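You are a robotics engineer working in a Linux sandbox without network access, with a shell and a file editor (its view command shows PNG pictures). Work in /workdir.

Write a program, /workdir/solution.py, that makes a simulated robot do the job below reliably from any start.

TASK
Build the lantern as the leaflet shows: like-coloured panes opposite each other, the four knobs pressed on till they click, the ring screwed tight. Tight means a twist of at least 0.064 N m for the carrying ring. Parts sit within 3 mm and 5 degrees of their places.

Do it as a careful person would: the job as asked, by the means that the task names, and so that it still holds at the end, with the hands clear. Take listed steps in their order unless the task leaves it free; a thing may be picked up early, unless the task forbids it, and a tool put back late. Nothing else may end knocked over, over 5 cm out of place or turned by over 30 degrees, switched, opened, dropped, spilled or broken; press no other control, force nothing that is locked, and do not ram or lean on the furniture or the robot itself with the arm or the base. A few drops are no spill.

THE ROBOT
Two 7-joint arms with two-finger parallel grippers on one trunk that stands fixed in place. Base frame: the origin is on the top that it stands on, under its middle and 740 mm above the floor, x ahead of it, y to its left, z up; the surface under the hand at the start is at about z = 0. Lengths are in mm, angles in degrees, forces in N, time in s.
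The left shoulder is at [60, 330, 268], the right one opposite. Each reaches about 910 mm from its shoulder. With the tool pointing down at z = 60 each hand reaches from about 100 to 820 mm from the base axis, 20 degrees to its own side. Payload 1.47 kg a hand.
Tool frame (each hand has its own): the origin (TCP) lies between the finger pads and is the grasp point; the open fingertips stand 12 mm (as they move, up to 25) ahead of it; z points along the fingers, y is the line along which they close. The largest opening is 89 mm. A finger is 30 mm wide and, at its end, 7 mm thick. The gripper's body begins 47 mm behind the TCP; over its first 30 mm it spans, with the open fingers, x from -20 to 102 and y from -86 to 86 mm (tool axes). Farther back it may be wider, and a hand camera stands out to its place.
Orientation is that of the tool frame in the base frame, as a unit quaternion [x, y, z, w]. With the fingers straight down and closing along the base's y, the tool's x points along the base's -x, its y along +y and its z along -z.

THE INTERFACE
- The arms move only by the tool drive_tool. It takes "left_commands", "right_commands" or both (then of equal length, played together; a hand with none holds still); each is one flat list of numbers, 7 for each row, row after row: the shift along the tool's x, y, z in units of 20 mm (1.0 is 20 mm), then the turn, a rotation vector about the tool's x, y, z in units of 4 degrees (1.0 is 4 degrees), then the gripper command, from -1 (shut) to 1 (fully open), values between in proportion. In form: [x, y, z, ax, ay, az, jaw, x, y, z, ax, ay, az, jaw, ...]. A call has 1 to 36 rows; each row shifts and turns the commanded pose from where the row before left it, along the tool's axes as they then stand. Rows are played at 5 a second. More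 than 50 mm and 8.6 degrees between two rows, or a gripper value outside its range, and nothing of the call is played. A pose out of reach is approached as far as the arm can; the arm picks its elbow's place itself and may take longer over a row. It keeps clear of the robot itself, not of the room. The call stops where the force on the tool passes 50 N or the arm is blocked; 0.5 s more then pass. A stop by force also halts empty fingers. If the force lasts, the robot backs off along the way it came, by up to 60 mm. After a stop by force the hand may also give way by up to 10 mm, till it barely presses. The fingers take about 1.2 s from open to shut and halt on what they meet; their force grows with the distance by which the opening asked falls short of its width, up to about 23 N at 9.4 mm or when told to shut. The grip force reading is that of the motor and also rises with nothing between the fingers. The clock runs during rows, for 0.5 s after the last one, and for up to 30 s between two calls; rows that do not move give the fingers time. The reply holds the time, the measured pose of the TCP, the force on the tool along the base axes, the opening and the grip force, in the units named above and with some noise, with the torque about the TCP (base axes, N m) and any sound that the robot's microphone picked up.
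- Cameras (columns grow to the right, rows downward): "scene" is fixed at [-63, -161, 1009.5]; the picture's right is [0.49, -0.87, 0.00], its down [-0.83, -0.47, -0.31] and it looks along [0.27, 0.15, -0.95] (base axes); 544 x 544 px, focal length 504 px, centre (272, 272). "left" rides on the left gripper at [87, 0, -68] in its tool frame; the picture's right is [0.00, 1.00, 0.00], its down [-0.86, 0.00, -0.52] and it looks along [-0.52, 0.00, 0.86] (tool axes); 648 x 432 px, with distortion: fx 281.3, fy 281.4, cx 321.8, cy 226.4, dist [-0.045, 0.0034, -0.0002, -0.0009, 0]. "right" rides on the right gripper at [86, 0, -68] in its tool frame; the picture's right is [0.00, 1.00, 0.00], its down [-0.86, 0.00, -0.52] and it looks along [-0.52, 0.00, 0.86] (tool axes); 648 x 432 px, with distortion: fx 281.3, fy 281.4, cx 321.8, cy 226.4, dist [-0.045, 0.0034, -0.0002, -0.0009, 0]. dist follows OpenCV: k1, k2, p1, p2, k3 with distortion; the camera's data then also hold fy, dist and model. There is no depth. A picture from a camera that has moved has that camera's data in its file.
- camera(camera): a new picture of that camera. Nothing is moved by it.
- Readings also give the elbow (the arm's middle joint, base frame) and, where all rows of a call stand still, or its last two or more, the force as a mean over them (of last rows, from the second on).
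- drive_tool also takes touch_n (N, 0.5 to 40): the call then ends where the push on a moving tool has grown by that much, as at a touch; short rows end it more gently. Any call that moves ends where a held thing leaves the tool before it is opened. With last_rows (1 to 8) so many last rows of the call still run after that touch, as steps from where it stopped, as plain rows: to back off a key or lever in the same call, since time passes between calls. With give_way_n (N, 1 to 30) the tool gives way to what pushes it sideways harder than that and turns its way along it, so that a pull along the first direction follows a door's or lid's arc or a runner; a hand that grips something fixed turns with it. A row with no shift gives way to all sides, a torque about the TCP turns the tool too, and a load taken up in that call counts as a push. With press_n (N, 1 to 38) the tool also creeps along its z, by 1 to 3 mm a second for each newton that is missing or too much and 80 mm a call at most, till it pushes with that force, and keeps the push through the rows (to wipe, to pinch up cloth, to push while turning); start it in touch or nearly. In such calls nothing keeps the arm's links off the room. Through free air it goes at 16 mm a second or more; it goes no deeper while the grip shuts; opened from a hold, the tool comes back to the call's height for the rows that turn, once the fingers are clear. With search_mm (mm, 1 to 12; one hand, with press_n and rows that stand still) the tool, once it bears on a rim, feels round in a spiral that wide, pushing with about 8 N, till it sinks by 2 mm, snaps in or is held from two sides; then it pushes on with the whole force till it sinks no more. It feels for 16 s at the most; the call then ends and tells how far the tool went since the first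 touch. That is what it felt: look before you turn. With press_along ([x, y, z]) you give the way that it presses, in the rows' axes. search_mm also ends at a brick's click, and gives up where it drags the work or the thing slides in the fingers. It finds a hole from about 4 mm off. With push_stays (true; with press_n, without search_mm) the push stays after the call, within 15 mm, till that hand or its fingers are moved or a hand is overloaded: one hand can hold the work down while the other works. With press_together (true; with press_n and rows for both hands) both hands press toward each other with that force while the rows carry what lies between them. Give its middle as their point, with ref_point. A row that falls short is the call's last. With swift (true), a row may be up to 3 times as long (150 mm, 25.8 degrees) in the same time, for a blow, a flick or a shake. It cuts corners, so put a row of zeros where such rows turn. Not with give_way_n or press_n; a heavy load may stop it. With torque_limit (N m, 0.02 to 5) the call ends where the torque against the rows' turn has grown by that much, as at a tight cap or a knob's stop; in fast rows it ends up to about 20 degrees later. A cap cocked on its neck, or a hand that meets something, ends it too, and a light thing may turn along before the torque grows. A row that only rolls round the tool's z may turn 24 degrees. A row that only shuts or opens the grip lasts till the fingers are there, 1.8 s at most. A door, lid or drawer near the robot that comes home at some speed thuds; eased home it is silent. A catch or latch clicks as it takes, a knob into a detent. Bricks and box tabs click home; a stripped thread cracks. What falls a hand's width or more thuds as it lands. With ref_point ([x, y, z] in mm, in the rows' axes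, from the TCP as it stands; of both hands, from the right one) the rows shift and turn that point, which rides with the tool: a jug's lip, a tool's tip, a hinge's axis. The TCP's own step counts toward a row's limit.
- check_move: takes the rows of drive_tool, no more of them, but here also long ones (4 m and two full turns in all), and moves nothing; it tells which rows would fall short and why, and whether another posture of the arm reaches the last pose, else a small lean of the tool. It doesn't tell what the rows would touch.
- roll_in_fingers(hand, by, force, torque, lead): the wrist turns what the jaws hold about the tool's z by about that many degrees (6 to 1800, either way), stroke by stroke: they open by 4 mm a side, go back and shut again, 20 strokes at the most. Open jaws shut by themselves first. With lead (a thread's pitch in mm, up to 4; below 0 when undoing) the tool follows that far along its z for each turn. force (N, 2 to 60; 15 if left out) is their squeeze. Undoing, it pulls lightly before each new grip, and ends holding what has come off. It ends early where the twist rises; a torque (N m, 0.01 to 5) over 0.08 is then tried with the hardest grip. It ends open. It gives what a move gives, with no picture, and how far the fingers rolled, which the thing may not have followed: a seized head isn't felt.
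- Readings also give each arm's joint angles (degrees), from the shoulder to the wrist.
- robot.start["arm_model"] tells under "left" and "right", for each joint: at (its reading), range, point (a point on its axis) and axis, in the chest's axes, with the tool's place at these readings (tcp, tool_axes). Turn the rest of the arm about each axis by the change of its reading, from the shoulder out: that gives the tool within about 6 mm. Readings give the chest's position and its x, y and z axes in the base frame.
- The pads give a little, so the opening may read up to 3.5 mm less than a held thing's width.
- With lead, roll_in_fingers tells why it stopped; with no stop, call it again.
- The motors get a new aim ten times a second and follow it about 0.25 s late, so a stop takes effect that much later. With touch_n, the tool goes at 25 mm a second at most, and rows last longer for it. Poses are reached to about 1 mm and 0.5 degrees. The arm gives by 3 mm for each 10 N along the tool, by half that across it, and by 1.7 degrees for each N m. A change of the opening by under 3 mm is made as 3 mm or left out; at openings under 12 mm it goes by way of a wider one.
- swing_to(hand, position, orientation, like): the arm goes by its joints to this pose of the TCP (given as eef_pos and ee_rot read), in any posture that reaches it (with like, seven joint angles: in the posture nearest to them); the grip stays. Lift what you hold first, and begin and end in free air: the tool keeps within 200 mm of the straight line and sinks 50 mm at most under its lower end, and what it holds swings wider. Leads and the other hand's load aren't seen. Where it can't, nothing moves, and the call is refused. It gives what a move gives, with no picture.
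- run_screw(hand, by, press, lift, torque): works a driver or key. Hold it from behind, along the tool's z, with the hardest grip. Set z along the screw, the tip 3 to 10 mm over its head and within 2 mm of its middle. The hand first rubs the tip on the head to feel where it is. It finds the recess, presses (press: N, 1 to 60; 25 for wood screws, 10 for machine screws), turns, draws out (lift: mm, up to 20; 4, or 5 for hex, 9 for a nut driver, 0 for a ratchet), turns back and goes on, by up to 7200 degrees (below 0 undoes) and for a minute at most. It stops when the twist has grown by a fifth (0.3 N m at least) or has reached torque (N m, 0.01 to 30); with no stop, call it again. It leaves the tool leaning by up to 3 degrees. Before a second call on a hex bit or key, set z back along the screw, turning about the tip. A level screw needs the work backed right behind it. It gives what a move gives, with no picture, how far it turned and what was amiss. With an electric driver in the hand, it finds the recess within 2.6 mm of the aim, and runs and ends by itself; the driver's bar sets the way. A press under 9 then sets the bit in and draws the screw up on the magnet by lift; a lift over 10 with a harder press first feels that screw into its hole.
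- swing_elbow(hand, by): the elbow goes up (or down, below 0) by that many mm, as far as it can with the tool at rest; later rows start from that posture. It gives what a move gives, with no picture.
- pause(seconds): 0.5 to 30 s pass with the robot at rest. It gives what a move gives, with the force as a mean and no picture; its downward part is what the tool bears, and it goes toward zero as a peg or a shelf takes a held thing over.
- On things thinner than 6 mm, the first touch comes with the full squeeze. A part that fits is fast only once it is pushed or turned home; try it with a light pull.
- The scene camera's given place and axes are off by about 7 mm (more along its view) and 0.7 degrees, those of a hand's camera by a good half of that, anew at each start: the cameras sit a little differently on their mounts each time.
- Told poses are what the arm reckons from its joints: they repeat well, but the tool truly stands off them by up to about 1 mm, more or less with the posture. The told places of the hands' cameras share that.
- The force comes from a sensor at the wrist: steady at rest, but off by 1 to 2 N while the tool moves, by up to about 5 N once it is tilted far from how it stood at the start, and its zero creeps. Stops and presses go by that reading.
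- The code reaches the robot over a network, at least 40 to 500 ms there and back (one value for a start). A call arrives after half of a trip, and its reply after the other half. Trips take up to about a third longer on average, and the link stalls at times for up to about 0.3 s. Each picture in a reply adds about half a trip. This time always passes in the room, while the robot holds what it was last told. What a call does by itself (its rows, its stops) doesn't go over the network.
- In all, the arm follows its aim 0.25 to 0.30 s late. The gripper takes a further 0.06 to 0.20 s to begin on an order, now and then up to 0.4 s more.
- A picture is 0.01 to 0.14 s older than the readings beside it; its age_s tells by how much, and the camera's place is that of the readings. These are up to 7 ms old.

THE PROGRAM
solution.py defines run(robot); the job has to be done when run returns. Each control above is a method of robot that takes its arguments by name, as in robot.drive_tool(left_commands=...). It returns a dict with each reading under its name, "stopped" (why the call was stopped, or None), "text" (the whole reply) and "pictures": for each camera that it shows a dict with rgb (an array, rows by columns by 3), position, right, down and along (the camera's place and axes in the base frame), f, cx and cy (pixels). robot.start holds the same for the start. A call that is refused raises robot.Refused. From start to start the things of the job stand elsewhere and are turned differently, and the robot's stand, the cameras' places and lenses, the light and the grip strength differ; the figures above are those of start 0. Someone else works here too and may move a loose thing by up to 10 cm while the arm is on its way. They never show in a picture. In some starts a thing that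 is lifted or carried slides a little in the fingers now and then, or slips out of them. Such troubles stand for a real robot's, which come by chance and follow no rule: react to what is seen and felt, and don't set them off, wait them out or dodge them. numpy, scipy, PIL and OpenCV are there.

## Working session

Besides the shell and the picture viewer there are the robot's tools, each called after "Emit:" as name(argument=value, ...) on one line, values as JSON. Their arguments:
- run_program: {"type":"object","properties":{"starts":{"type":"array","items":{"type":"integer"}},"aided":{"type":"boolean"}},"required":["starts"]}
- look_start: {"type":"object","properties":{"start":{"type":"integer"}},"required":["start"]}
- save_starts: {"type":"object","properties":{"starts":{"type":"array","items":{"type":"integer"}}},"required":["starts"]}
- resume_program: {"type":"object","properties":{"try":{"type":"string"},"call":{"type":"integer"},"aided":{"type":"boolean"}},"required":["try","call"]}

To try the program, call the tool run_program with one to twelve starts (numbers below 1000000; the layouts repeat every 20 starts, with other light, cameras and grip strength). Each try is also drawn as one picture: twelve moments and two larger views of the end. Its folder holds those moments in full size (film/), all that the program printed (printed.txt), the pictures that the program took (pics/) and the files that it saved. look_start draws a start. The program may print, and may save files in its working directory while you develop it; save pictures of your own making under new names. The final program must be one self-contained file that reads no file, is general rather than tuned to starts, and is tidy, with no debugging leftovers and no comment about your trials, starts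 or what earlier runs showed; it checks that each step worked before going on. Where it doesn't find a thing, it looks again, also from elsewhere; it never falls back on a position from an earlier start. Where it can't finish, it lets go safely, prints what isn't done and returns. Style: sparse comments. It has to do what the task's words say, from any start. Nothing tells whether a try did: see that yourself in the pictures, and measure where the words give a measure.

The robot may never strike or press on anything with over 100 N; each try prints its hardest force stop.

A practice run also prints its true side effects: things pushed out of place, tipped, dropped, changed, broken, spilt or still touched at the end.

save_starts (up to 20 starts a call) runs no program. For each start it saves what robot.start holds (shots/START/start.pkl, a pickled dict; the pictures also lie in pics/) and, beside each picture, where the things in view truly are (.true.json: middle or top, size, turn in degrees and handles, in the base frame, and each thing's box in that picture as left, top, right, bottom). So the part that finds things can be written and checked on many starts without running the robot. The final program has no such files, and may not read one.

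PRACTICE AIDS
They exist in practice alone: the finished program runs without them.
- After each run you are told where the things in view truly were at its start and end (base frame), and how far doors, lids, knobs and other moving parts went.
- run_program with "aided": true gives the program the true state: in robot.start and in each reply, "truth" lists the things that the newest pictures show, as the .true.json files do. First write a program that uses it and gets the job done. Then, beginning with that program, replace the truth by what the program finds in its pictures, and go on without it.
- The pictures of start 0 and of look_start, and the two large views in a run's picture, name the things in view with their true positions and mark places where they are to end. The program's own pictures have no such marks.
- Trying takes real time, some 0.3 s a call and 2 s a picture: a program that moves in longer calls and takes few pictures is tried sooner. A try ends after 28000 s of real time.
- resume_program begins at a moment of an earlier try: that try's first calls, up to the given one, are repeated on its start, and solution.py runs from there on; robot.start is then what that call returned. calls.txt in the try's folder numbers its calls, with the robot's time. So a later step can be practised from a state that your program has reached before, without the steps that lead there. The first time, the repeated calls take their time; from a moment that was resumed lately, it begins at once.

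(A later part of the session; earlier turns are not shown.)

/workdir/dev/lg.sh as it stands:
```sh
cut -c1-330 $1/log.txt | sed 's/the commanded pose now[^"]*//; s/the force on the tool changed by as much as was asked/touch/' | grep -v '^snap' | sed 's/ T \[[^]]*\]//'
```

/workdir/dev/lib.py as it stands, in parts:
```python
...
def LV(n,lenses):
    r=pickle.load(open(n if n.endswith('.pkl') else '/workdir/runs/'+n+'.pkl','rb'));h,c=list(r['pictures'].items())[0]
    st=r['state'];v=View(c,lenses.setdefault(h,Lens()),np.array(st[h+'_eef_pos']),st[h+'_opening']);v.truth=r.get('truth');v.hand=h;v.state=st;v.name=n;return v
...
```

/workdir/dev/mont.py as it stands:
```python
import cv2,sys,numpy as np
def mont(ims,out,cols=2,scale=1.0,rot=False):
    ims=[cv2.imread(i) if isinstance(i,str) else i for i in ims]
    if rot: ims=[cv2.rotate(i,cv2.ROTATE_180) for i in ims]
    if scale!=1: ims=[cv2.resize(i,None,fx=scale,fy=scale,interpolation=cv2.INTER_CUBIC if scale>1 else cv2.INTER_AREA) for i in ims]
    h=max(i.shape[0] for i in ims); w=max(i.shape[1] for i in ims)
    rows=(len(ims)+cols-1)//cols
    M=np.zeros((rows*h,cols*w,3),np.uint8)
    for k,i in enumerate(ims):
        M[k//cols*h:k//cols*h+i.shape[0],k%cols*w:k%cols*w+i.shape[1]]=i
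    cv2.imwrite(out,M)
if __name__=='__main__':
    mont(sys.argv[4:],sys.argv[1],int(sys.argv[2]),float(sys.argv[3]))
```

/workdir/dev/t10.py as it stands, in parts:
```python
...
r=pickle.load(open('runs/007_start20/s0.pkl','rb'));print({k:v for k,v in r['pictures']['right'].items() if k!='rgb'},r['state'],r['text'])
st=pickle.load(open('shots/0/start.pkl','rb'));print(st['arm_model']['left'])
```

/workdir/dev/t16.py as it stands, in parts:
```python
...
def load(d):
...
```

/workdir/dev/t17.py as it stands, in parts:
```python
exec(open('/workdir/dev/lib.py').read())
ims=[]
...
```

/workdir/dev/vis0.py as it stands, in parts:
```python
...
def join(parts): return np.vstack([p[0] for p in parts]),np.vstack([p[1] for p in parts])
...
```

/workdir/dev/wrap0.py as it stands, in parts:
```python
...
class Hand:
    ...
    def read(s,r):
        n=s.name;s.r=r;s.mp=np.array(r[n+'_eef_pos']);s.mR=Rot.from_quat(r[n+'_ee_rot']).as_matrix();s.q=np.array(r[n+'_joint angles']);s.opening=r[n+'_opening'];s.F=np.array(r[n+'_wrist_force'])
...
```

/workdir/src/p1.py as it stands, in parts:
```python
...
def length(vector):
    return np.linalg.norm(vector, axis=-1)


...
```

View /workdir/pics/a.png

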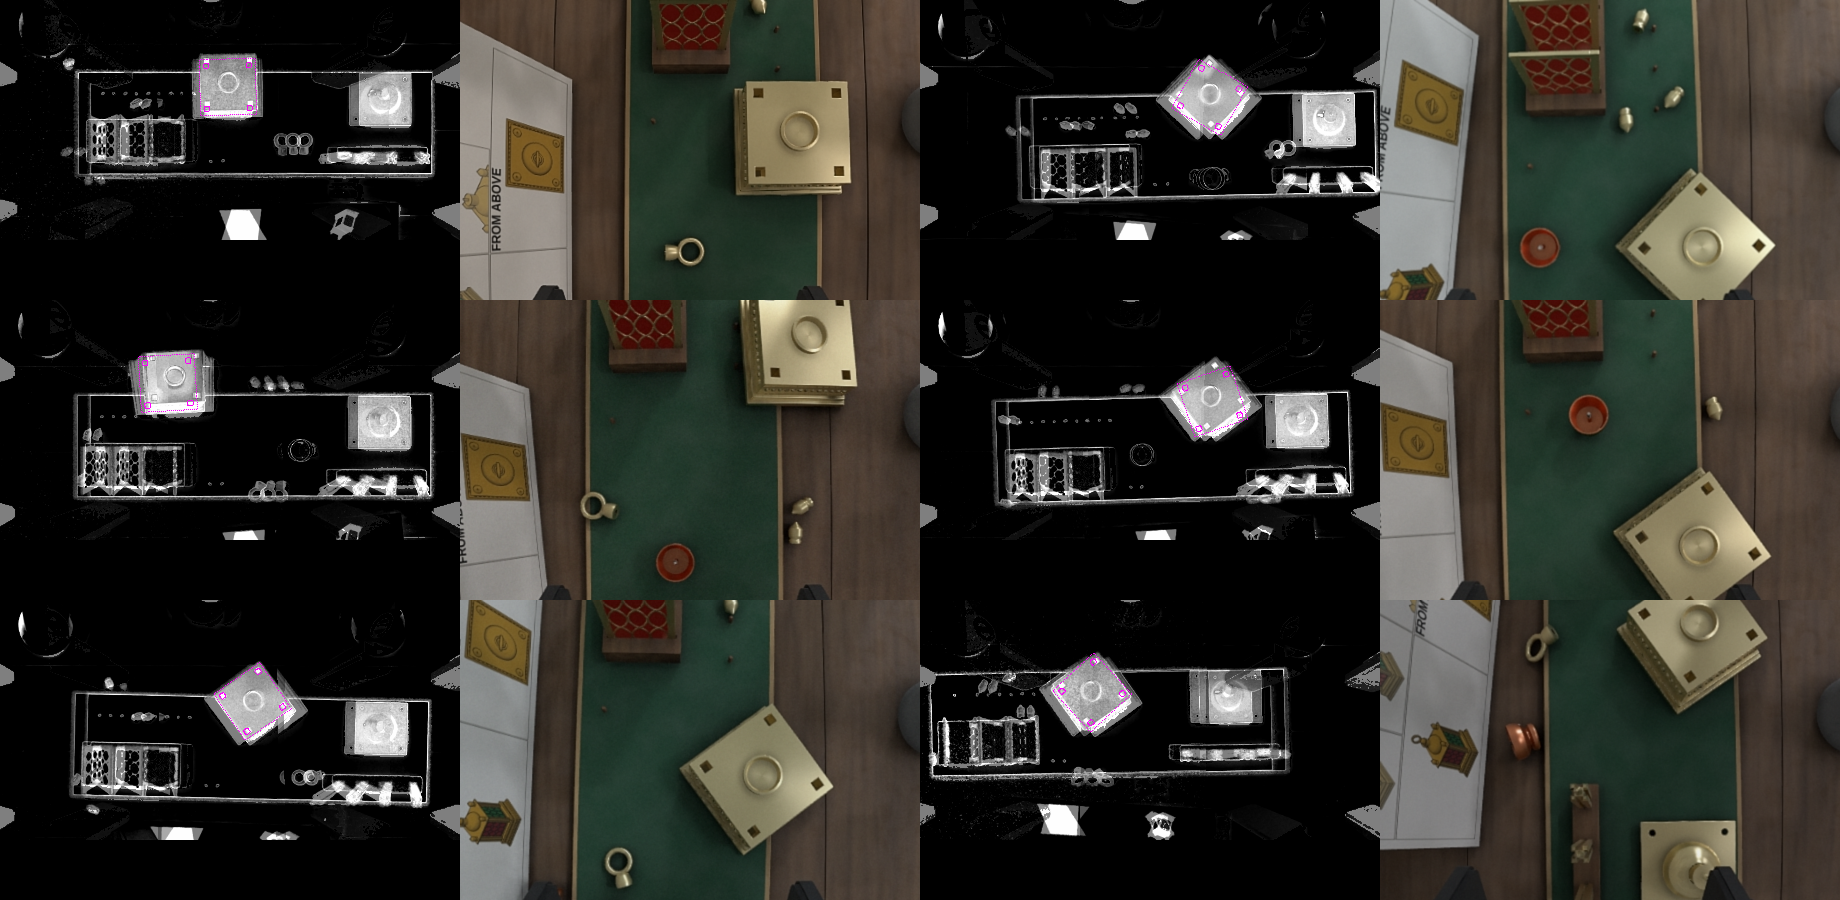

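View /workdir/pics/l0.png

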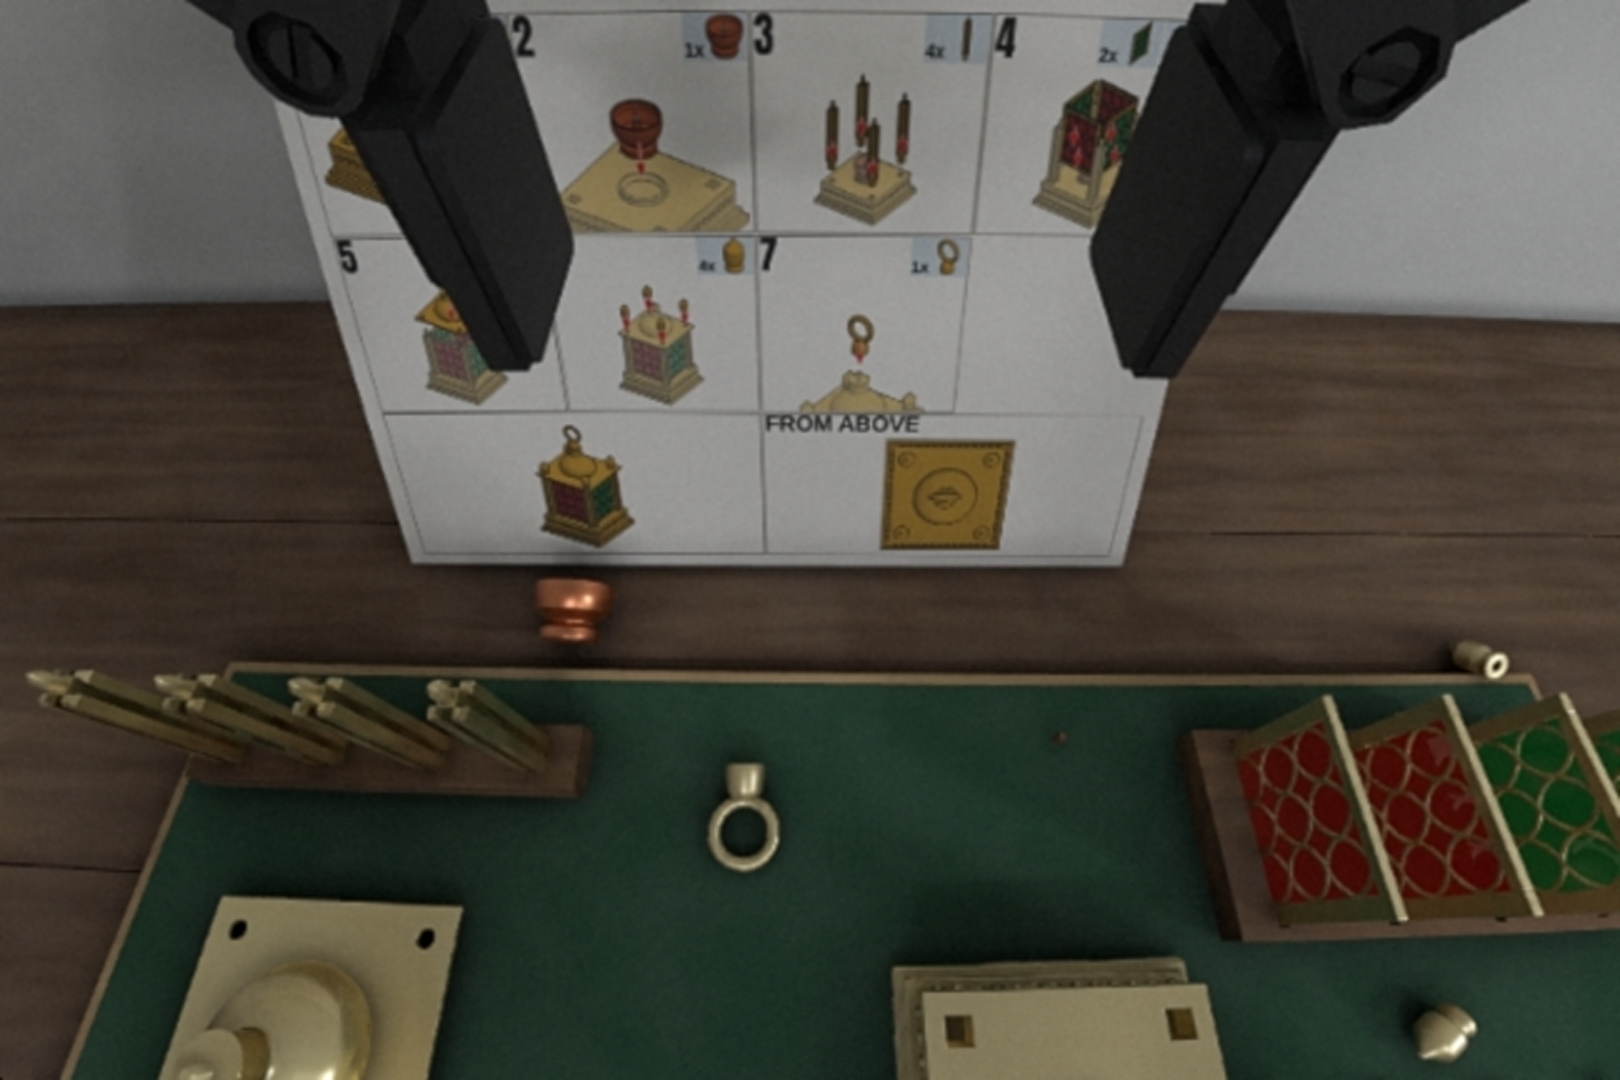

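```bash
cd /workdir; ls runs/002_start3 runs/002_start3/pics runs/003_start0 runs/003_start0/pics runs/004_start0/pics; python3 - <<'E'
exec(open('/workdir/dev/t16.py').read().split("NAME=")[0])
import json
for d in sorted(glob.glob('shots/*'),key=lambda s:int(s.split('/')[1])):
    T=json.load(open(glob.glob(d+'/pics/*scene.true.json')[0]))
    T=T if isinstance(T,list) else T.get('things',T)
    print(d[6:],' | '.join('%s %s y%.0f t%.0f'%(t['name'].split()[-1][:4],[round(x) for x in t['centre']],t['yaw'],t['tilt']) for t in T if any(k in t['name'] for k in('plinth','burner','carrying'))))
E
```

```text
runs/002_start3:
pics

runs/002_start3/pics:
000_left.json
000_left.png
000_right.json
000_right.png
000_scene.json
000_scene.png

runs/003_start0:
a0.pkl
calls.txt
film
film.png
pics
printed.txt
solution.py
v0.pkl
v1.pkl
v2.pkl
v3.pkl
v4.pkl
v5.pkl
v6.pkl
v7.pkl
v8.pkl

runs/003_start0/pics:
000_left.json
000_left.png
000_right.json
000_right.png
000_scene.json
000_scene.png
002_left.json
002_left.png
009_left.json
009_left.png
014_left.json
014_left.png
019_left.json
019_left.png
024_left.json
024_left.png
029_left.json
029_left.png
033_left.json
033_left.png
038_left.json
038_left.png
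043_left.json
043_left.png
048_left.json
048_left.png

runs/004_start0/pics:
000_left.json
000_left.png
000_right.json
000_right.png
000_scene.json
000_scene.png
006_right.json
006_right.png
011_right.json
011_right.png
016_right.json
016_right.png
021_right.json
021_right.png
026_right.json
026_right.png
031_right.json
031_right.png
036_right.json
036_right.png
044_right.json
044_right.png
048_right.json
048_right.png
052_right.json
052_right.png
056_right.json
056_right.png
061_right.json
061_right.png
066_right.json
066_right.png
072_left.json
072_left.png
074_left.json
074_left.png
079_left.json
079_left.png
083_right.json
083_right.png
087_right.json
087_right.png
091_right.json
091_right.png
092_scene.json
092_scene.png
0 plin [205, 35, 34] y-179 t0 | burn [431, 267, 19] y-70 t75 | ring [327, 167, 18] y-89 t99
1 plin [226, 157, 34] y46 t0 | burn [398, 159, 28] y-170 t0 | ring [339, 303, 18] y-147 t99
2 plin [189, 138, 34] y-116 t0 | burn [350, 30, 28] y-147 t0 | ring [408, 128, 13] y-121 t79
3 plin [194, -71, 31] y-177 t8 | burn [341, 179, 28] y150 t0 | ring [434, 115, 18] y74 t100
4 plin [232, 163, 34] y37 t0 | burn [349, 24, 28] y111 t0 | ring [452, 268, 15] y37 t110
5 plin [238, -8, 34] y-89 t0 | burn [421, 190, 19] y-82 t76 | ring [282, 118, 18] y133 t99
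6 plin [266, 114, 34] y28 t0 | burn [435, 11, 28] y-167 t0 | ring [466, 294, 6] y12 t99
7 plin [241, 86, 34] y37 t0 | burn [488, 229, 19] y50 t76 | ring [400, 188, 18] y17 t99
8 plin [221, -78, 34] y-55 t0 | burn [421, 44, 19] y-67 t76 | ring [404, -76, 13] y108 t120
9 plin [238, 41, 34] y-88 t0 | burn [391, -67, 28] y-38 t0 | ring [364, 68, 18] y56 t99
10 plin [196, 47, 32] y-13 t8 | burn [355, 123, 28] y-112 t0 | ring [343, 217, 18] y-62 t99
11 plin [253, 33, 34] y12 t0 | burn [323, 154, 28] y146 t0 | ring [404, -26, 18] y-109 t99
12 plin [296, 64, 34] y-170 t0 | burn [417, 97, 28] y-3 t0 | ring [457, -133, 14] y40 t114
13 plin [241, 97, 34] y98 t0 | burn [442, 147, 28] y90 t0 | ring [448, 11, 18] y173 t99
14 plin [168, 66, 34] y113 t0 | burn [384, 81, 28] y-122 t0 | ring [360, -10, 18] y30 t99
15 plin [241, -4, 34] y-90 t0 | burn [434, -80, 18] y111 t77 | ring [410, -148, 13] y139 t118
16 plin [153, 186, 31] y102 t7 | burn [282, 244, 28] y118 t0 | ring [338, 59, 18] y146 t99
17 plin [182, 49, 34] y57 t0 | burn [338, 117, 28] y153 t0 | ring [406, 194, 15] y-104 t76
18 plin [306, 141, 34] y-97 t0 | burn [479, -171, 19] y-81 t76 | ring [455, 221, 14] y41 t115
19 plin [218, 174, 34] y7 t0 | burn [478, 171, 18] y42 t76 | ring [462, -99, 13] y55 t120
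```

```bash
cd /workdir; python3 - <<'E'
exec(open('/workdir/dev/lib.py').read())
import json
for n in range(20):
    T=[]
    for f in glob.glob('shots/%d/pics/*.true.json'%n):
        t=json.load(open(f));T+=t if isinstance(t,list) else t.get('things',t)
    for f in glob.glob('runs/00[78]_start%d/s*.pkl'%(n+20)): T+=pickle.load(open(f,'rb'))['truth']
    K=[]
    for t in T:
        if 'knob' in t['name'] and all(length(np.subtract(t['centre'],k['centre']))>6 for k in K):K.append(t)
    p=[t for t in T if 'roof' in t['name']][0]['centre']
    print(n,'tray',round(p[0]+50),round(p[1]-250),' | '.join('%s y%.0f t%.0f'%([round(x) for x in t['centre']],t['yaw'],t['tilt']) for t in K))
r=pickle.load(open('shots/0/start.pkl','rb'));m=r['arm_model']['right']
for k in m: print(k,np.round(m[k],2).tolist())
E
```

```text
0 tray 281 96 [411, -235, 10] y-8 t137 | [143, -276, 8] y-167 t87 | [238, -132, 20] y-138 t87 | [345, -284, 8] y120 t87
1 tray 324 148 [285, -111, 20] y146 t87 | [249, -13, 20] y153 t87 | [303, 14, 20] y-160 t87 | [298, -226, 8] y-47 t87
2 tray 277 48 [223, -235, 20] y-145 t87 | [251, -87, 20] y-116 t87 | [169, -44, 20] y179 t87 | [267, -327, 8] y-103 t87
3 tray 331 96 [305, -236, 20] y-100 t87 | [195, 147, 8] y88 t87 | [406, -250, 20] y-94 t87 | [188, 116, 8] y122 t87
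4 tray 328 92 [207, -156, 8] y-100 t87 | [200, 3, 8] y-158 t87 | [458, -239, 20] y180 t87 | [274, -247, 20] y145 t87
5 tray 272 -8 [184, -99, 20] y117 t87 | [218, 96, 20] y-102 t87 | [249, -141, 20] y119 t87 | [267, -355, 20] y-136 t87
6 tray 331 96 [227, -166, 20] y-31 t87 | [307, -106, 20] y-59 t87 | [303, -174, 20] y-23 t87 | [283, -19, 20] y35 t87
7 tray 343 88 [268, -127, 20] y-157 t87 | [408, -265, 20] y-141 t87 | [193, -186, 8] y111 t87 | [476, -226, 8] y-12 t92
8 tray 274 -55 [184, -237, 20] y35 t87 | [204, -293, 20] y76 t87 | [255, -210, 20] y-76 t87 | [362, -402, 20] y139 t87
9 tray 270 40 [219, 137, 20] y124 t87 | [189, -70, 20] y173 t87 | [257, -111, 20] y168 t87 | [154, -241, 9] y-171 t131
10 tray 331 96 [279, -98, 20] y-39 t87 | [231, -98, 20] y179 t87 | [192, -123, 8] y61 t87 | [271, -130, 20] y115 t87
11 tray 331 96 [215, -159, 20] y162 t87 | [309, -274, 11] y-59 t67 | [196, -233, 8] y158 t87 | [439, -284, 8] y64 t87
12 tray 331 96 [442, -258, 20] y-160 t87 | [225, -61, 20] y-153 t87 | [380, -259, 20] y-118 t87 | [192, -257, 13] y169 t0
13 tray 331 -4 [295, -190, 20] y77 t87 | [447, -241, 20] y-138 t87 | [315, -140, 20] y168 t87 | [272, -59, 20] y157 t87
14 tray 281 -4 [212, -337, 20] y146 t87 | [395, -285, 20] y98 t87 | [143, -240, 8] y-166 t87 | [270, -117, 20] y160 t87
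15 tray 281 -4 [168, -154, 20] y-147 t87 | [223, 101, 20] y-145 t87 | [173, -352, 20] y-60 t87 | [202, -264, 20] y88 t87
16 tray 288 88 [226, -298, 8] y-39 t92 | [164, -240, 8] y25 t87 | [163, 41, 8] y-129 t87 | [168, -51, 8] y130 t92
17 tray 283 4 [176, -153, 20] y-103 t87 | [276, -339, 20] y175 t87 | [191, -68, 20] y-120 t87 | [392, -337, 20] y-167 t87
18 tray 331 46 [183, -107, 8] y-137 t87 | [272, -15, 20] y-24 t87 | [183, -74, 8] y162 t92 | [230, -144, 20] y-33 t87
19 tray 331 96 [212, -244, 20] y137 t87 | [438, -254, 20] y-96 t87 | [166, 24, 8] y9 t87 | [308, 65, 20] y-104 t87
at [59.22, -20.3, -20.11, 113.13, -6.84, 85.95, -139.25]
range [[-175.0, 175.0], [-116.0, 118.0], [-175.0, 175.0], [-3.0, 181.0], [-175.0, 175.0], [-95.0, 178.0], [-175.0, 175.0]]
point [[60.0, -330.0, 0.0], [60.0, -330.0, 0.0], [8.0, -417.3, 274.8], [47.2, -386.8, 291.9], [316.1, -167.4, 345.1], [316.1, -167.4, 345.1], [373.8, -117.6, 248.3]]
axis [[0.0, 0.0, 1.0], [-0.86, 0.51, 0.0], [-0.18, -0.3, 0.94], [-0.64, 0.76, 0.12], [0.76, 0.65, -0.07], [-0.65, 0.76, 0.0], [0.0, 0.0, -1.0]]Traceback (most recent call last):
  File "<stdin>", line 14, in <module>
    return _wrapfunc(a, 'round', decimals=decimals, out=out)
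    return _wrapit(obj, method, *args, **kwds)
    result = getattr(arr, method)(*args, **kwds)
numpy._core._exceptions._UFuncOutputCastingError: Cannot cast ufunc 'multiply' output from dtype('float64') to dtype('bool') with casting rule 'same_kind'
```

```bash
cd /workdir; cat dev/c12.py; python3 - <<'E'
exec(open('/workdir/dev/lib.py').read())
L={}
ims=[LV('006_start12/'+n,L).rgb[:,124:524,::-1] for n in ('post1_pre','post1_held','post1_over','post3_over','pane1_pre','pane1_held','pane1_over','pane3_over','pins','roof_pre','roof_held','roof_over')]
mont(ims,'pics/a.png',4,1.2)
E
```

```text
exec(open('/workdir/dev/lib.py').read())
Ls={'left':Lens(),'right':Lens()};Ls['left'].fix=np.array([-3.57,.04,6.09,.28,-.57,-.12]);Ls['right'].fix=np.array([-3.96,2.11,3.72,.13,.03,.03])
Ls['left'].offsets=[np.array([.62,.58,.27])]*50;Ls['right'].offsets=[np.array([1.35,-.74,.48])]*50
G=lambda n:LV(n,Ls)
```

View /workdir/pics/a.png

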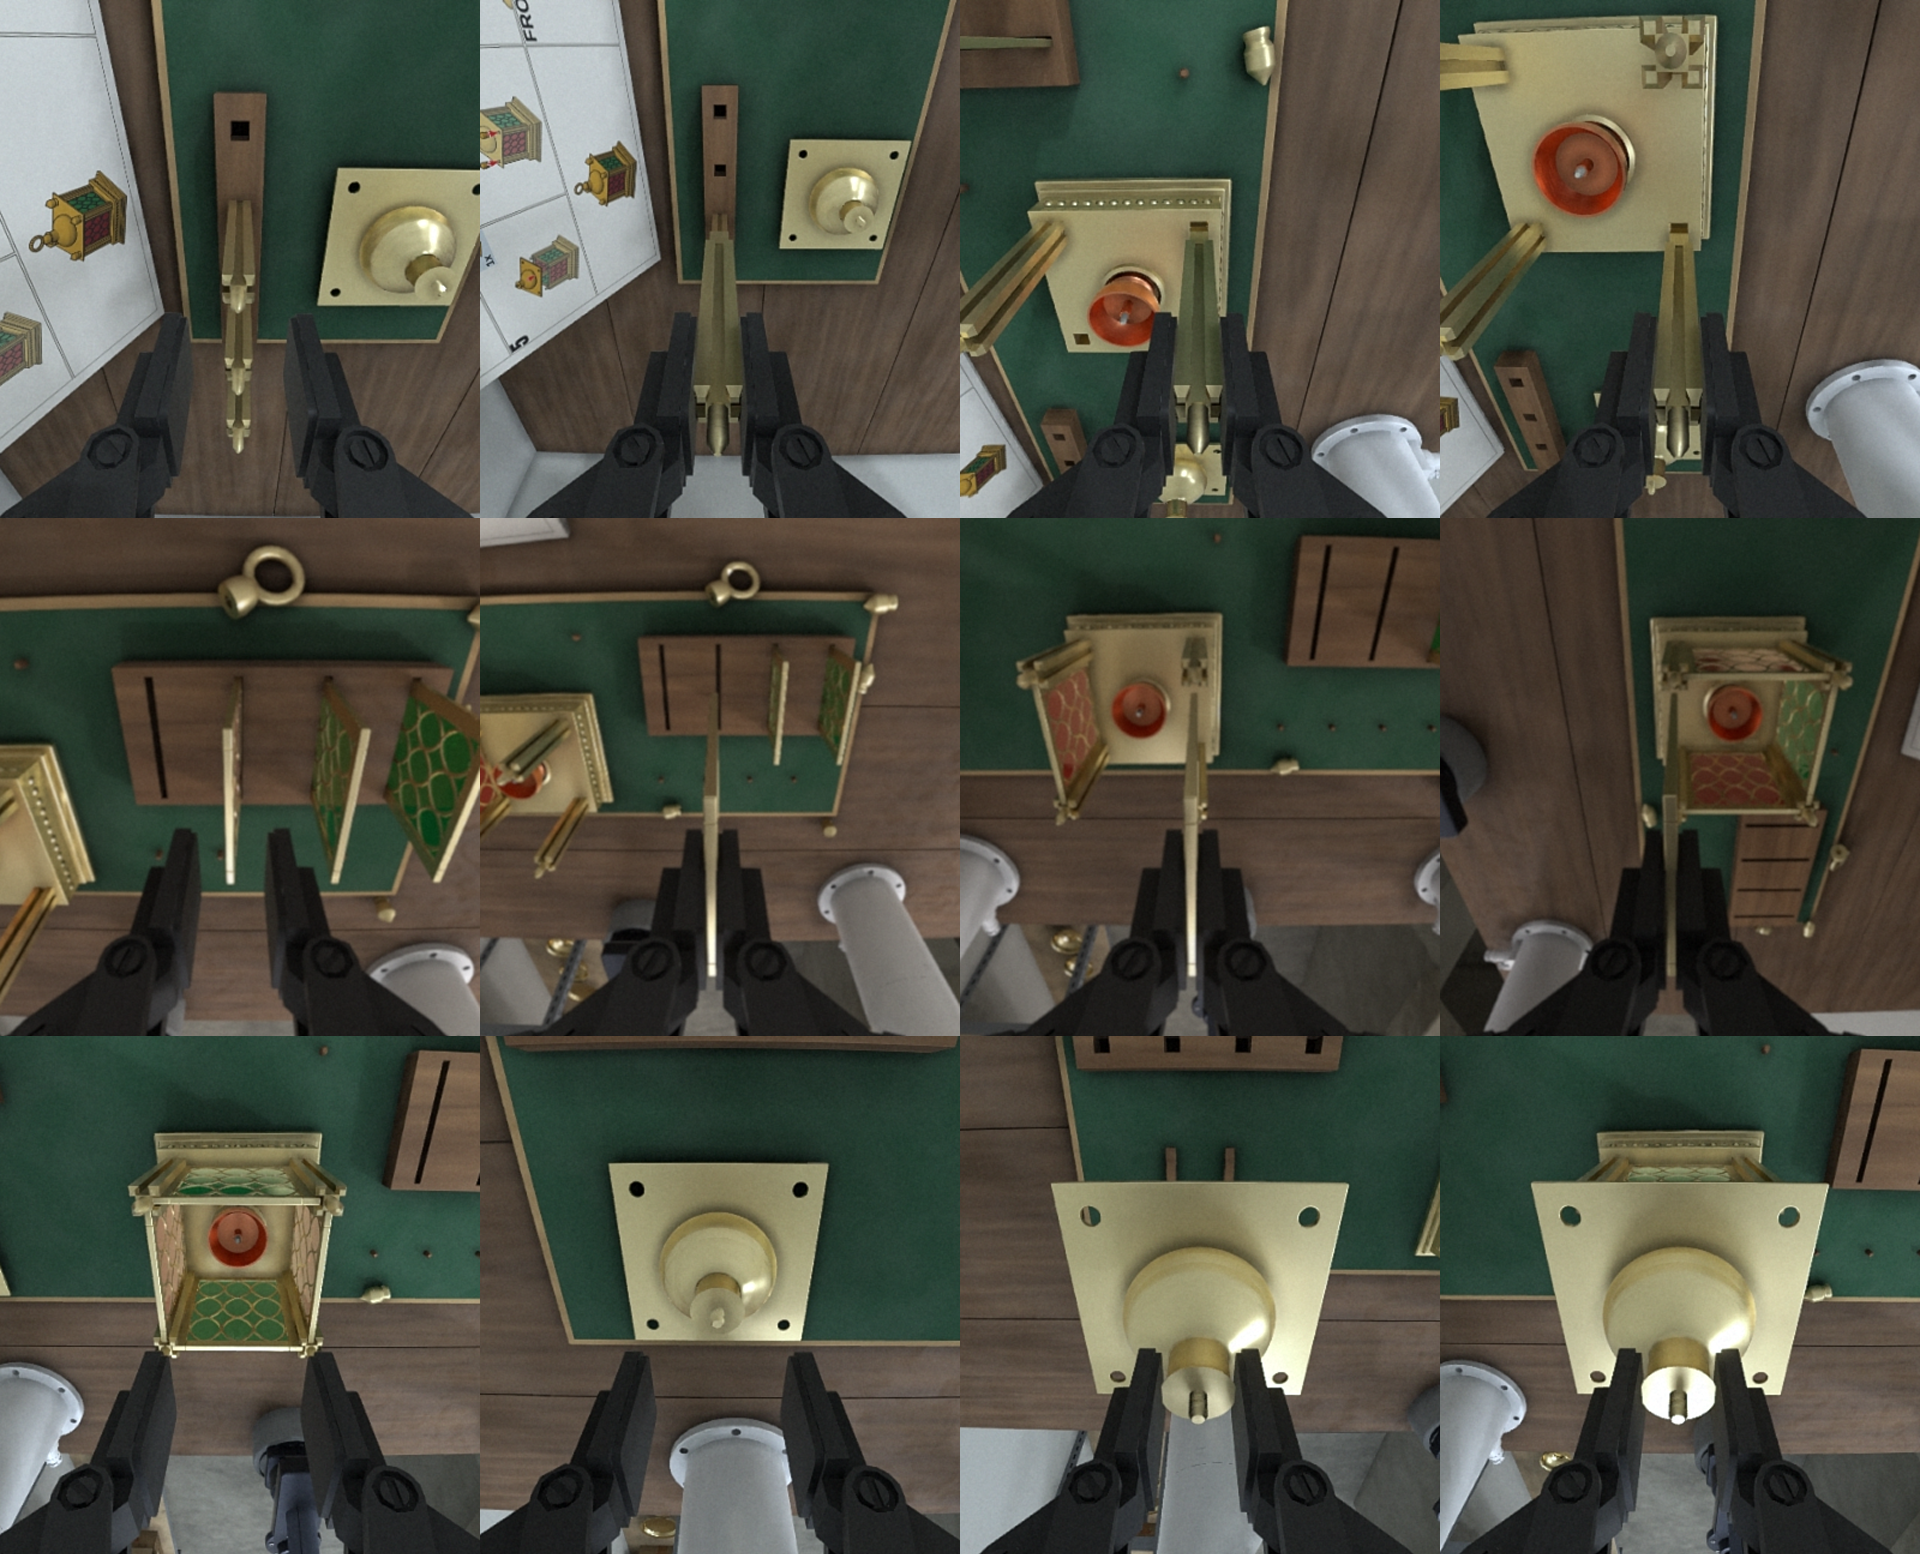

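```bash
cd /workdir; cat dev/e7.py; cat dev/base0.py | head -30; tail -5 runs/011_start12/calls.txt | cut -c1-200; bash dev/lg.sh runs/011_start12 | tail -8; tail -3 runs/011_start12/log.txt
```

```text
U=np.array([0,0,1.])
def dirv(a): return rz(a)[:,0]
def run(robot):
    Lh,Rh=Hand(robot,'left'),Hand(robot,'right');H=Rh
    Lh.swing([330,400,330],rz(90)@DOWN)
    def pick(c,a,n,w=26):
        R=rz(a+180)@DOWN;p=np.array(c,float)+7*dirv(a);p[2]=38.7
        H.grip(w);H.swing(p+U*150,R);H.go(p+U*20);H.go(p,v=4,touch_n=5);H.grip(0);H.by(U*30,v=10);H.snap(n+'_held');H.by(U*190)
    def put(P,n,f,az=-90):
        R=rz(az)@ry(87)@DOWN;m=R@np.array([-20,0,19.4]);P=np.array(P,float)
        H.swing(P+U*90-m,R);H.go(P+U*18-m,v=20,wait=2);H.snap(n+'_over');Lh.snap(n+'_overL');H.go(P-U*2-m,v=1,touch_n=f)
    R=rz(-90)@DOWN;H.swing([343,27,250],R);H.snap('k3_loose');H.go([343,27,149+8+25],v=10,touch_n=5);H.grip(0);H.by(U*30,v=4);H.snap('k3_reheld');H.by(U*60)
    Lh.swing([330,400,330],rz(90)@DOWN)
    H.go([343,113,270],rz(-135)@DOWN);H.go([343,113,205],wait=2);H.snap('k3_over2');H.go([343,113,175],v=1,touch_n=2);H.grip(30);H.by(U*50);H.snap('k3_loose2');H.grip(0)
    H.go([343,113,195],v=1,touch_n=1.5);H.by(-U*12,v=.5,touch_n=25);H.by(U*80);tlog(H.snap('k3_done'),'knob')
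    # upright knob, pressed in the grip
    H.grip(30);R=rz(-90)@DOWN;H.swing([192,-257,260],R);H.go([192,-257,60]);H.go([192,-257,33],v=5,touch_n=5);H.grip(0);H.by(U*30,v=10);H.snap('k1_held');H.by(U*200)
    H.swing([257,113,270],rz(-45)@DOWN);H.go([257,113,205],wait=2);H.snap('k1_over');H.go([257,113,175],v=1,touch_n=2);H.press(25,n=20);H.grip(30);H.by(U*90);tlog(H.snap('k1_done'),'knob')
    # ring
    a=-50;R=rz(a+180)@DOWN;p=np.array([447.7,-122,38.7])-10*dirv(a)
    H.swing(p+U*170,R);H.go(p+U*30);H.go(p,v=4,touch_n=5);H.grip(0);H.by(U*40,v=10);tlog(H.snap('r_held'),'carrying')
    R=rz(-90)@ry(15)@DOWN;H.go([340,-45,90],R);H.snap('r_2');H.by(-U*55,v=3,touch_n=3);H.grip(46);H.by(U*40);r=H.snap('r_down');tlog(r,'carrying')
    c=np.array(truth(r,'carrying')[0]['centre'])+[0,6,0];R=rz(-90)@DOWN;H.go([c[0],c[1],80],R);H.snap('r_pre');H.go([c[0],c[1],13+tip(36)],v=4,touch_n=5);H.grip(0);H.by(U*30,v=10);tlog(H.snap('r_held2'),'carrying');H.by(-U*30*0+[0,-60,0]);H.by(U*220)
    R=rz(-90)@ry(99)@DOWN;m=R@np.array([-29.6,0,tip(36)-4.4-4.7]);P=np.array([300.5,70,209]);H.swing(P+U*70-m,R);H.go(P+U*16-m,v=20,wait=2);tlog(H.snap('r_over'),'carrying')
    p,R=view([300,70,225],230,270,70);Lh.swing(p,R);Lh.snap('r_overL')
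    H.go(P-U*2-m,v=1,touch_n=2);Lh.snap('r_touchL');H.grip(50);H.by(U*70);tlog(Lh.snap('r_looseL'),'carrying')
    Lh.swing([330,400,330],rz(90)@DOWN);H.grip(20);H.swing([300.5,70,330],rz(-180)@DOWN);H.snap('r_loose')
import numpy as np, cv2, pickle, time
from scipy.spatial.transform import Rotation as Rot
def rz(a): return Rot.from_euler('z',a,degrees=True).as_matrix()
def ry(a): return Rot.from_euler('y',a,degrees=True).as_matrix()
def rx(a): return Rot.from_euler('x',a,degrees=True).as_matrix()
DOWN=np.diag([-1.,1,-1])
class H:
    def __init__(s,robot):
        s.r=robot; s.last=robot.start; s.jaw={'left':1.,'right':1.}; s.n=0
    def pose(s,h):
        return np.array(s.last[h+'_eef_pos'],float), Rot.from_quat(s.last[h+'_ee_rot']).as_matrix()
    def rows(s,p0,R0,p1,R1,jaw,v=40,w=8):
        rv=Rot.from_matrix(R0.T@R1).as_rotvec()
        n=int(max(1,np.ceil(np.linalg.norm(p1-p0)/v),np.ceil(np.degrees(np.linalg.norm(rv))/w)))
        out=[];R=R0
        for i in range(n):
            out.append(list(R.T@(p1-p0)/n/20)+list(np.degrees(rv)/n/4)+[jaw])
            R=R@Rot.from_rotvec(rv/n).as_matrix()
        return out
    def drive(s,h,rows,**k):
        for i in range(0,len(rows),36):
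            s.last=s.r.drive_tool(**{h+'_commands':[float(x) for r in rows[i:i+36] for x in r]},**k)
            if s.last['stopped']: print('STOP',s.last['stopped']); break
        return s.last
    def go(s,h,p,R=None,jaw=None,v=40,w=8,**k):
        p0,R0=s.pose(h)
        if R is None: R=R0
        if jaw is not None: s.jaw[h]=jaw
        return s.drive(h,s.rows(p0,R0,np.array(p,float),R,s.jaw[h],v,w),**k)
    def grip(s,h,jaw):
283 431.4 s camera
284 436.0 s swing_to
285 437.2 s drive_tool
286 442.2 s swing_to
287 442.2 s camera
424.5 left swing [  5. -49.  -2. 152.  38.  78.  85.] [299.7 175.9 305.7] [-0.3  0.2  0.5] F [-0.6  0.1  0.6] op 44.8 0.0 []
428.8 right go [300.4  49.9 234.1] [-0.1 -0.5  0.2] F [1.  1.3 2.5] op 18.9 27.8 []
430.3 right grip [300.4  49.9 234. ] [-0.1 -0.5  0.1] F [1.3 1.4 3. ] op 50.7 0.0 ['heard: thud']
431.3 right go [300.2  50.4 303.9] [-0.3 -0.   0. ] F [1.1 1.1 2.6] op 50.7 0.0 []
   T carrying ring [327.0, -15.0, 18.0] 53.0 99
436.0 left swing [ -15.  -39.    0.  134.    0.   85. -105.] [330.7 400.1 329.8] [ 0.7  0.1 -0.2] F [-0.7  0.   0.3] op 44.8 0.1 []
437.2 right grip [300.5  49.6 304. ] [ 0.  -0.8  0.1] F [1.2 1.3 2.7] op 20.7 0.0 []
442.2 right swing [ 59.  -2.   0. 103.   0.  79.  59.] [300.7  70.5 330.2] [0.2 0.5 0.2] F [0.2 0.  0.3] op 20.7 0.0 []
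437.2 right grip [300.5  49.6 304. ] [ 0.  -0.8  0.1] F [1.2 1.3 2.7] T [-0.44, -0.06, 0.17] op 20.7 0.0 []
442.2 right swing [ 59.  -2.   0. 103.   0.  79.  59.] [300.7  70.5 330.2] [0.2 0.5 0.2] F [0.2 0.  0.3] T [0.01, 0.03, 0.0] op 20.7 0.0 []
snap r_loose
```

```bash
cd /workdir; cut -c1-150 runs/011_start12/log.txt | sed 's/ T \[[^]]*\]//' | tail -32 | head -22; awk '$1>=262' runs/011_start12/calls.txt | head -24
```

```text
400.1 right go [340.1 -44.6  90. ] [0.1 0.4 0. ] F [0.2 0.  0.6] op 0.0 22.7 []
snap r_2
402.6 right go [340.2 -44.9  68.9] [ 0.2  0.1 33.9] F [-0.1  0.5  1.5] op 0.0 23.2 ["stopped in row 9 (right hand): the force o
404.0 right grip [340.  -44.7  69.2] [-0.2  0.2  0.3] F [0.3 0.1 1.5] op 45.9 0.0 []
404.8 right go [339.5 -44.6 108.6] [-0.7  0.3 -0.3] F [-0.4  0.2  0.7] op 45.9 0.0 []
snap r_down
   T carrying ring [458.0, -134.0, 14.0] 43.0 117
406.4 right go [ 458.9 -127.2   80.2] [0.9 0.8 0.2] F [0.  0.1 0.5] op 45.9 0.0 []
snap r_pre
409.3 right go [ 458.6 -127.    37.4] [0.6 1.  0.2] F [-0.1 -0.1  0.2] op 45.9 0.0 []
410.7 right grip [ 458.9 -127.1   37.6] [0.9 0.9 0.4] F [ 0.6 -0.5  0.4] op 18.9 28.1 []
411.9 right go [ 457.8 -127.    67.4] [-0.2  1.   0.2] F [ 0.   0.4 -0.2] op 18.9 27.7 []
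snap r_held2
   T carrying ring [461.0, -135.0, 42.0] 20.0 104
413.1 right go [ 458.4 -187.    67.5] [0.4 1.  0.3] F [ 0.5 -0.1 -0.5] op 18.9 27.8 []
414.9 right go [ 458.  -186.7  287.5] [0.  1.3 0.3] F [ 0.1  0.1 -0.8] op 18.9 27.9 []
418.2 right swing [  34.  -15.   -2.  159.  122.   79. -150.] [300.6  50.8 305.3] [ 0.1  0.4 -0.6] F [1.1 1.4 2.3] op 18.9 28.6
419.8 right go [300.4  50.4 252. ] [-0.1 -0.   0.1] F [1.2 1.2 2.6] op 18.9 28.1 []
snap r_over
   T carrying ring [304.0, 76.0, 249.0] 33.0 155
424.5 left swing [  5. -49.  -2. 152.  38.  78.  85.] [299.7 175.9 305.7] [-0.3  0.2  0.5] F [-0.6  0.1  0.6] op 44.8 0.0 []
snap r_overL
262 402.6 s drive_tool
263 404.0 s drive_tool
264 404.8 s drive_tool
265 404.9 s camera
266 406.4 s drive_tool
267 406.4 s camera
268 409.3 s drive_tool
269 410.7 s drive_tool
270 411.9 s drive_tool
271 412.0 s camera
272 413.1 s drive_tool
273 414.9 s drive_tool
274 418.2 s swing_to
275 419.8 s drive_tool
276 419.9 s camera
277 424.5 s swing_to
278 424.5 s camera
279 428.8 s drive_tool
280 428.9 s camera
281 430.3 s drive_tool
282 431.3 s drive_tool
283 431.4 s camera
284 436.0 s swing_to
285 437.2 s drive_tool
```

```bash
cd /workdir; grep -h -o "\[[\"']stopped.*" runs/0*/log.txt | sed 's/[0-9.]\+/N/g' | sort | uniq -c | cut -c1-600; grep -h "press\|refused" runs/0*/log.txt | cut -c1-400 | head -20; grep -h "stopped" runs/011*/log.txt | cut -c1-420 | head -8; grep -i -h "fall short" -r runs/*/log.txt runs/*/printed.txt | cut -c1-500 | head -5
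```

```text
      3 ["stopped in row N (left hand): the force on the tool changed by as much as was asked; the commanded pose now lies on the row's line, as far along as the tool got"]
     10 ["stopped in row N (right hand): the force on the tool changed by as much as was asked; the commanded pose now lies on the row's line, as far along as the tool got"]
snap k0_pressed
refused [ 51.6  -3.5  -0.  117.2   0.   66.3 -38.4] it found no way there; nothing moved
refused [  76.9   31.7  -41.2   77.8 -159.3  -78.1  125.7] it found no way there; nothing moved
refused [ 29.2  30.6  36.1  77.6 162.1 -77.5 155.3] it found no way there; nothing moved
382.5 right press [259.1 117.9 182. ] [ 2.3  4.7 -0.4] F [-2.1 -4.6 25.8] T [-0.04, 0.03, 0.01] op 0.0 22.2 []
338.6 right go [343.3 113.3 182.4] [0.3 0.3 7.4] F [ 0.2 -0.3  1.1] T [0.04, 0.04, 0.01] op 15.5 27.4 ["stopped in row 26 (right hand): the force on the tool changed by as much as was asked; the commanded pose now lies on the row's line, as far along as the tool got"]
350.1 right go [343.3 113.3 199.9] [0.3 0.3 4.9] F [ 0.1 -0.4  1. ] T [0.06, 0.02, 0.01] op 0.0 21.6 ["stopped in row 35 (right hand): the force on the tool changed by as much as was asked; the commanded pose now lies on the row's line, as far along as the tool got"]
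377.9 right go [256.8 113.2 182.4] [-0.2  0.2  7.4] F [-0.4 -0.3  1. ] T [0.0, -0.01, 0.0] op 0.0 22.4 ["stopped in row 25 (right hand): the force on the tool changed by as much as was asked; the commanded pose now lies on the row's line, as far along as the tool got"]
392.9 right go [ 441.3 -114.1   56.8] [ 0.   0.2 18.1] F [ 0.1 -0.1  0.9] T [-0.01, 0.05, 0.01] op 30.7 0.2 ["stopped in row 5 (right hand): the force on the tool changed by as much as was asked; the commanded pose now lies on the row's line, as far along as the tool got"]
402.6 right go [340.2 -44.9  68.9] [ 0.2  0.1 33.9] F [-0.1  0.5  1.5] T [-0.02, -0.03, 0.01] op 0.0 23.2 ["stopped in row 9 (right hand): the force on the tool changed by as much as was asked; the commanded pose now lies on the row's line, as far along as the tool got"]
{'stopped': None, 'text': 'left hand would fall short: row 2, 3 (row 2: joint 2, 7 at its end (1 is at the shoulder); short by 1.0 mm and 22.0 degrees; another posture of the arm reaches the last pose)', 'left hand would fall short': 'row 2, 3 (row 2: joint 2, 7 at its end (1 is at the shoulder); short by 1.0 mm and 22.0 degrees; another posture of the arm reaches the last pose)', 'truth': [{'name': 'lantern plinth', 'centre': [205.0, 35.0, 34.0], 'size': [128.0, 128.0, 43.0], 'yaw': -179.0, 'ti
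```

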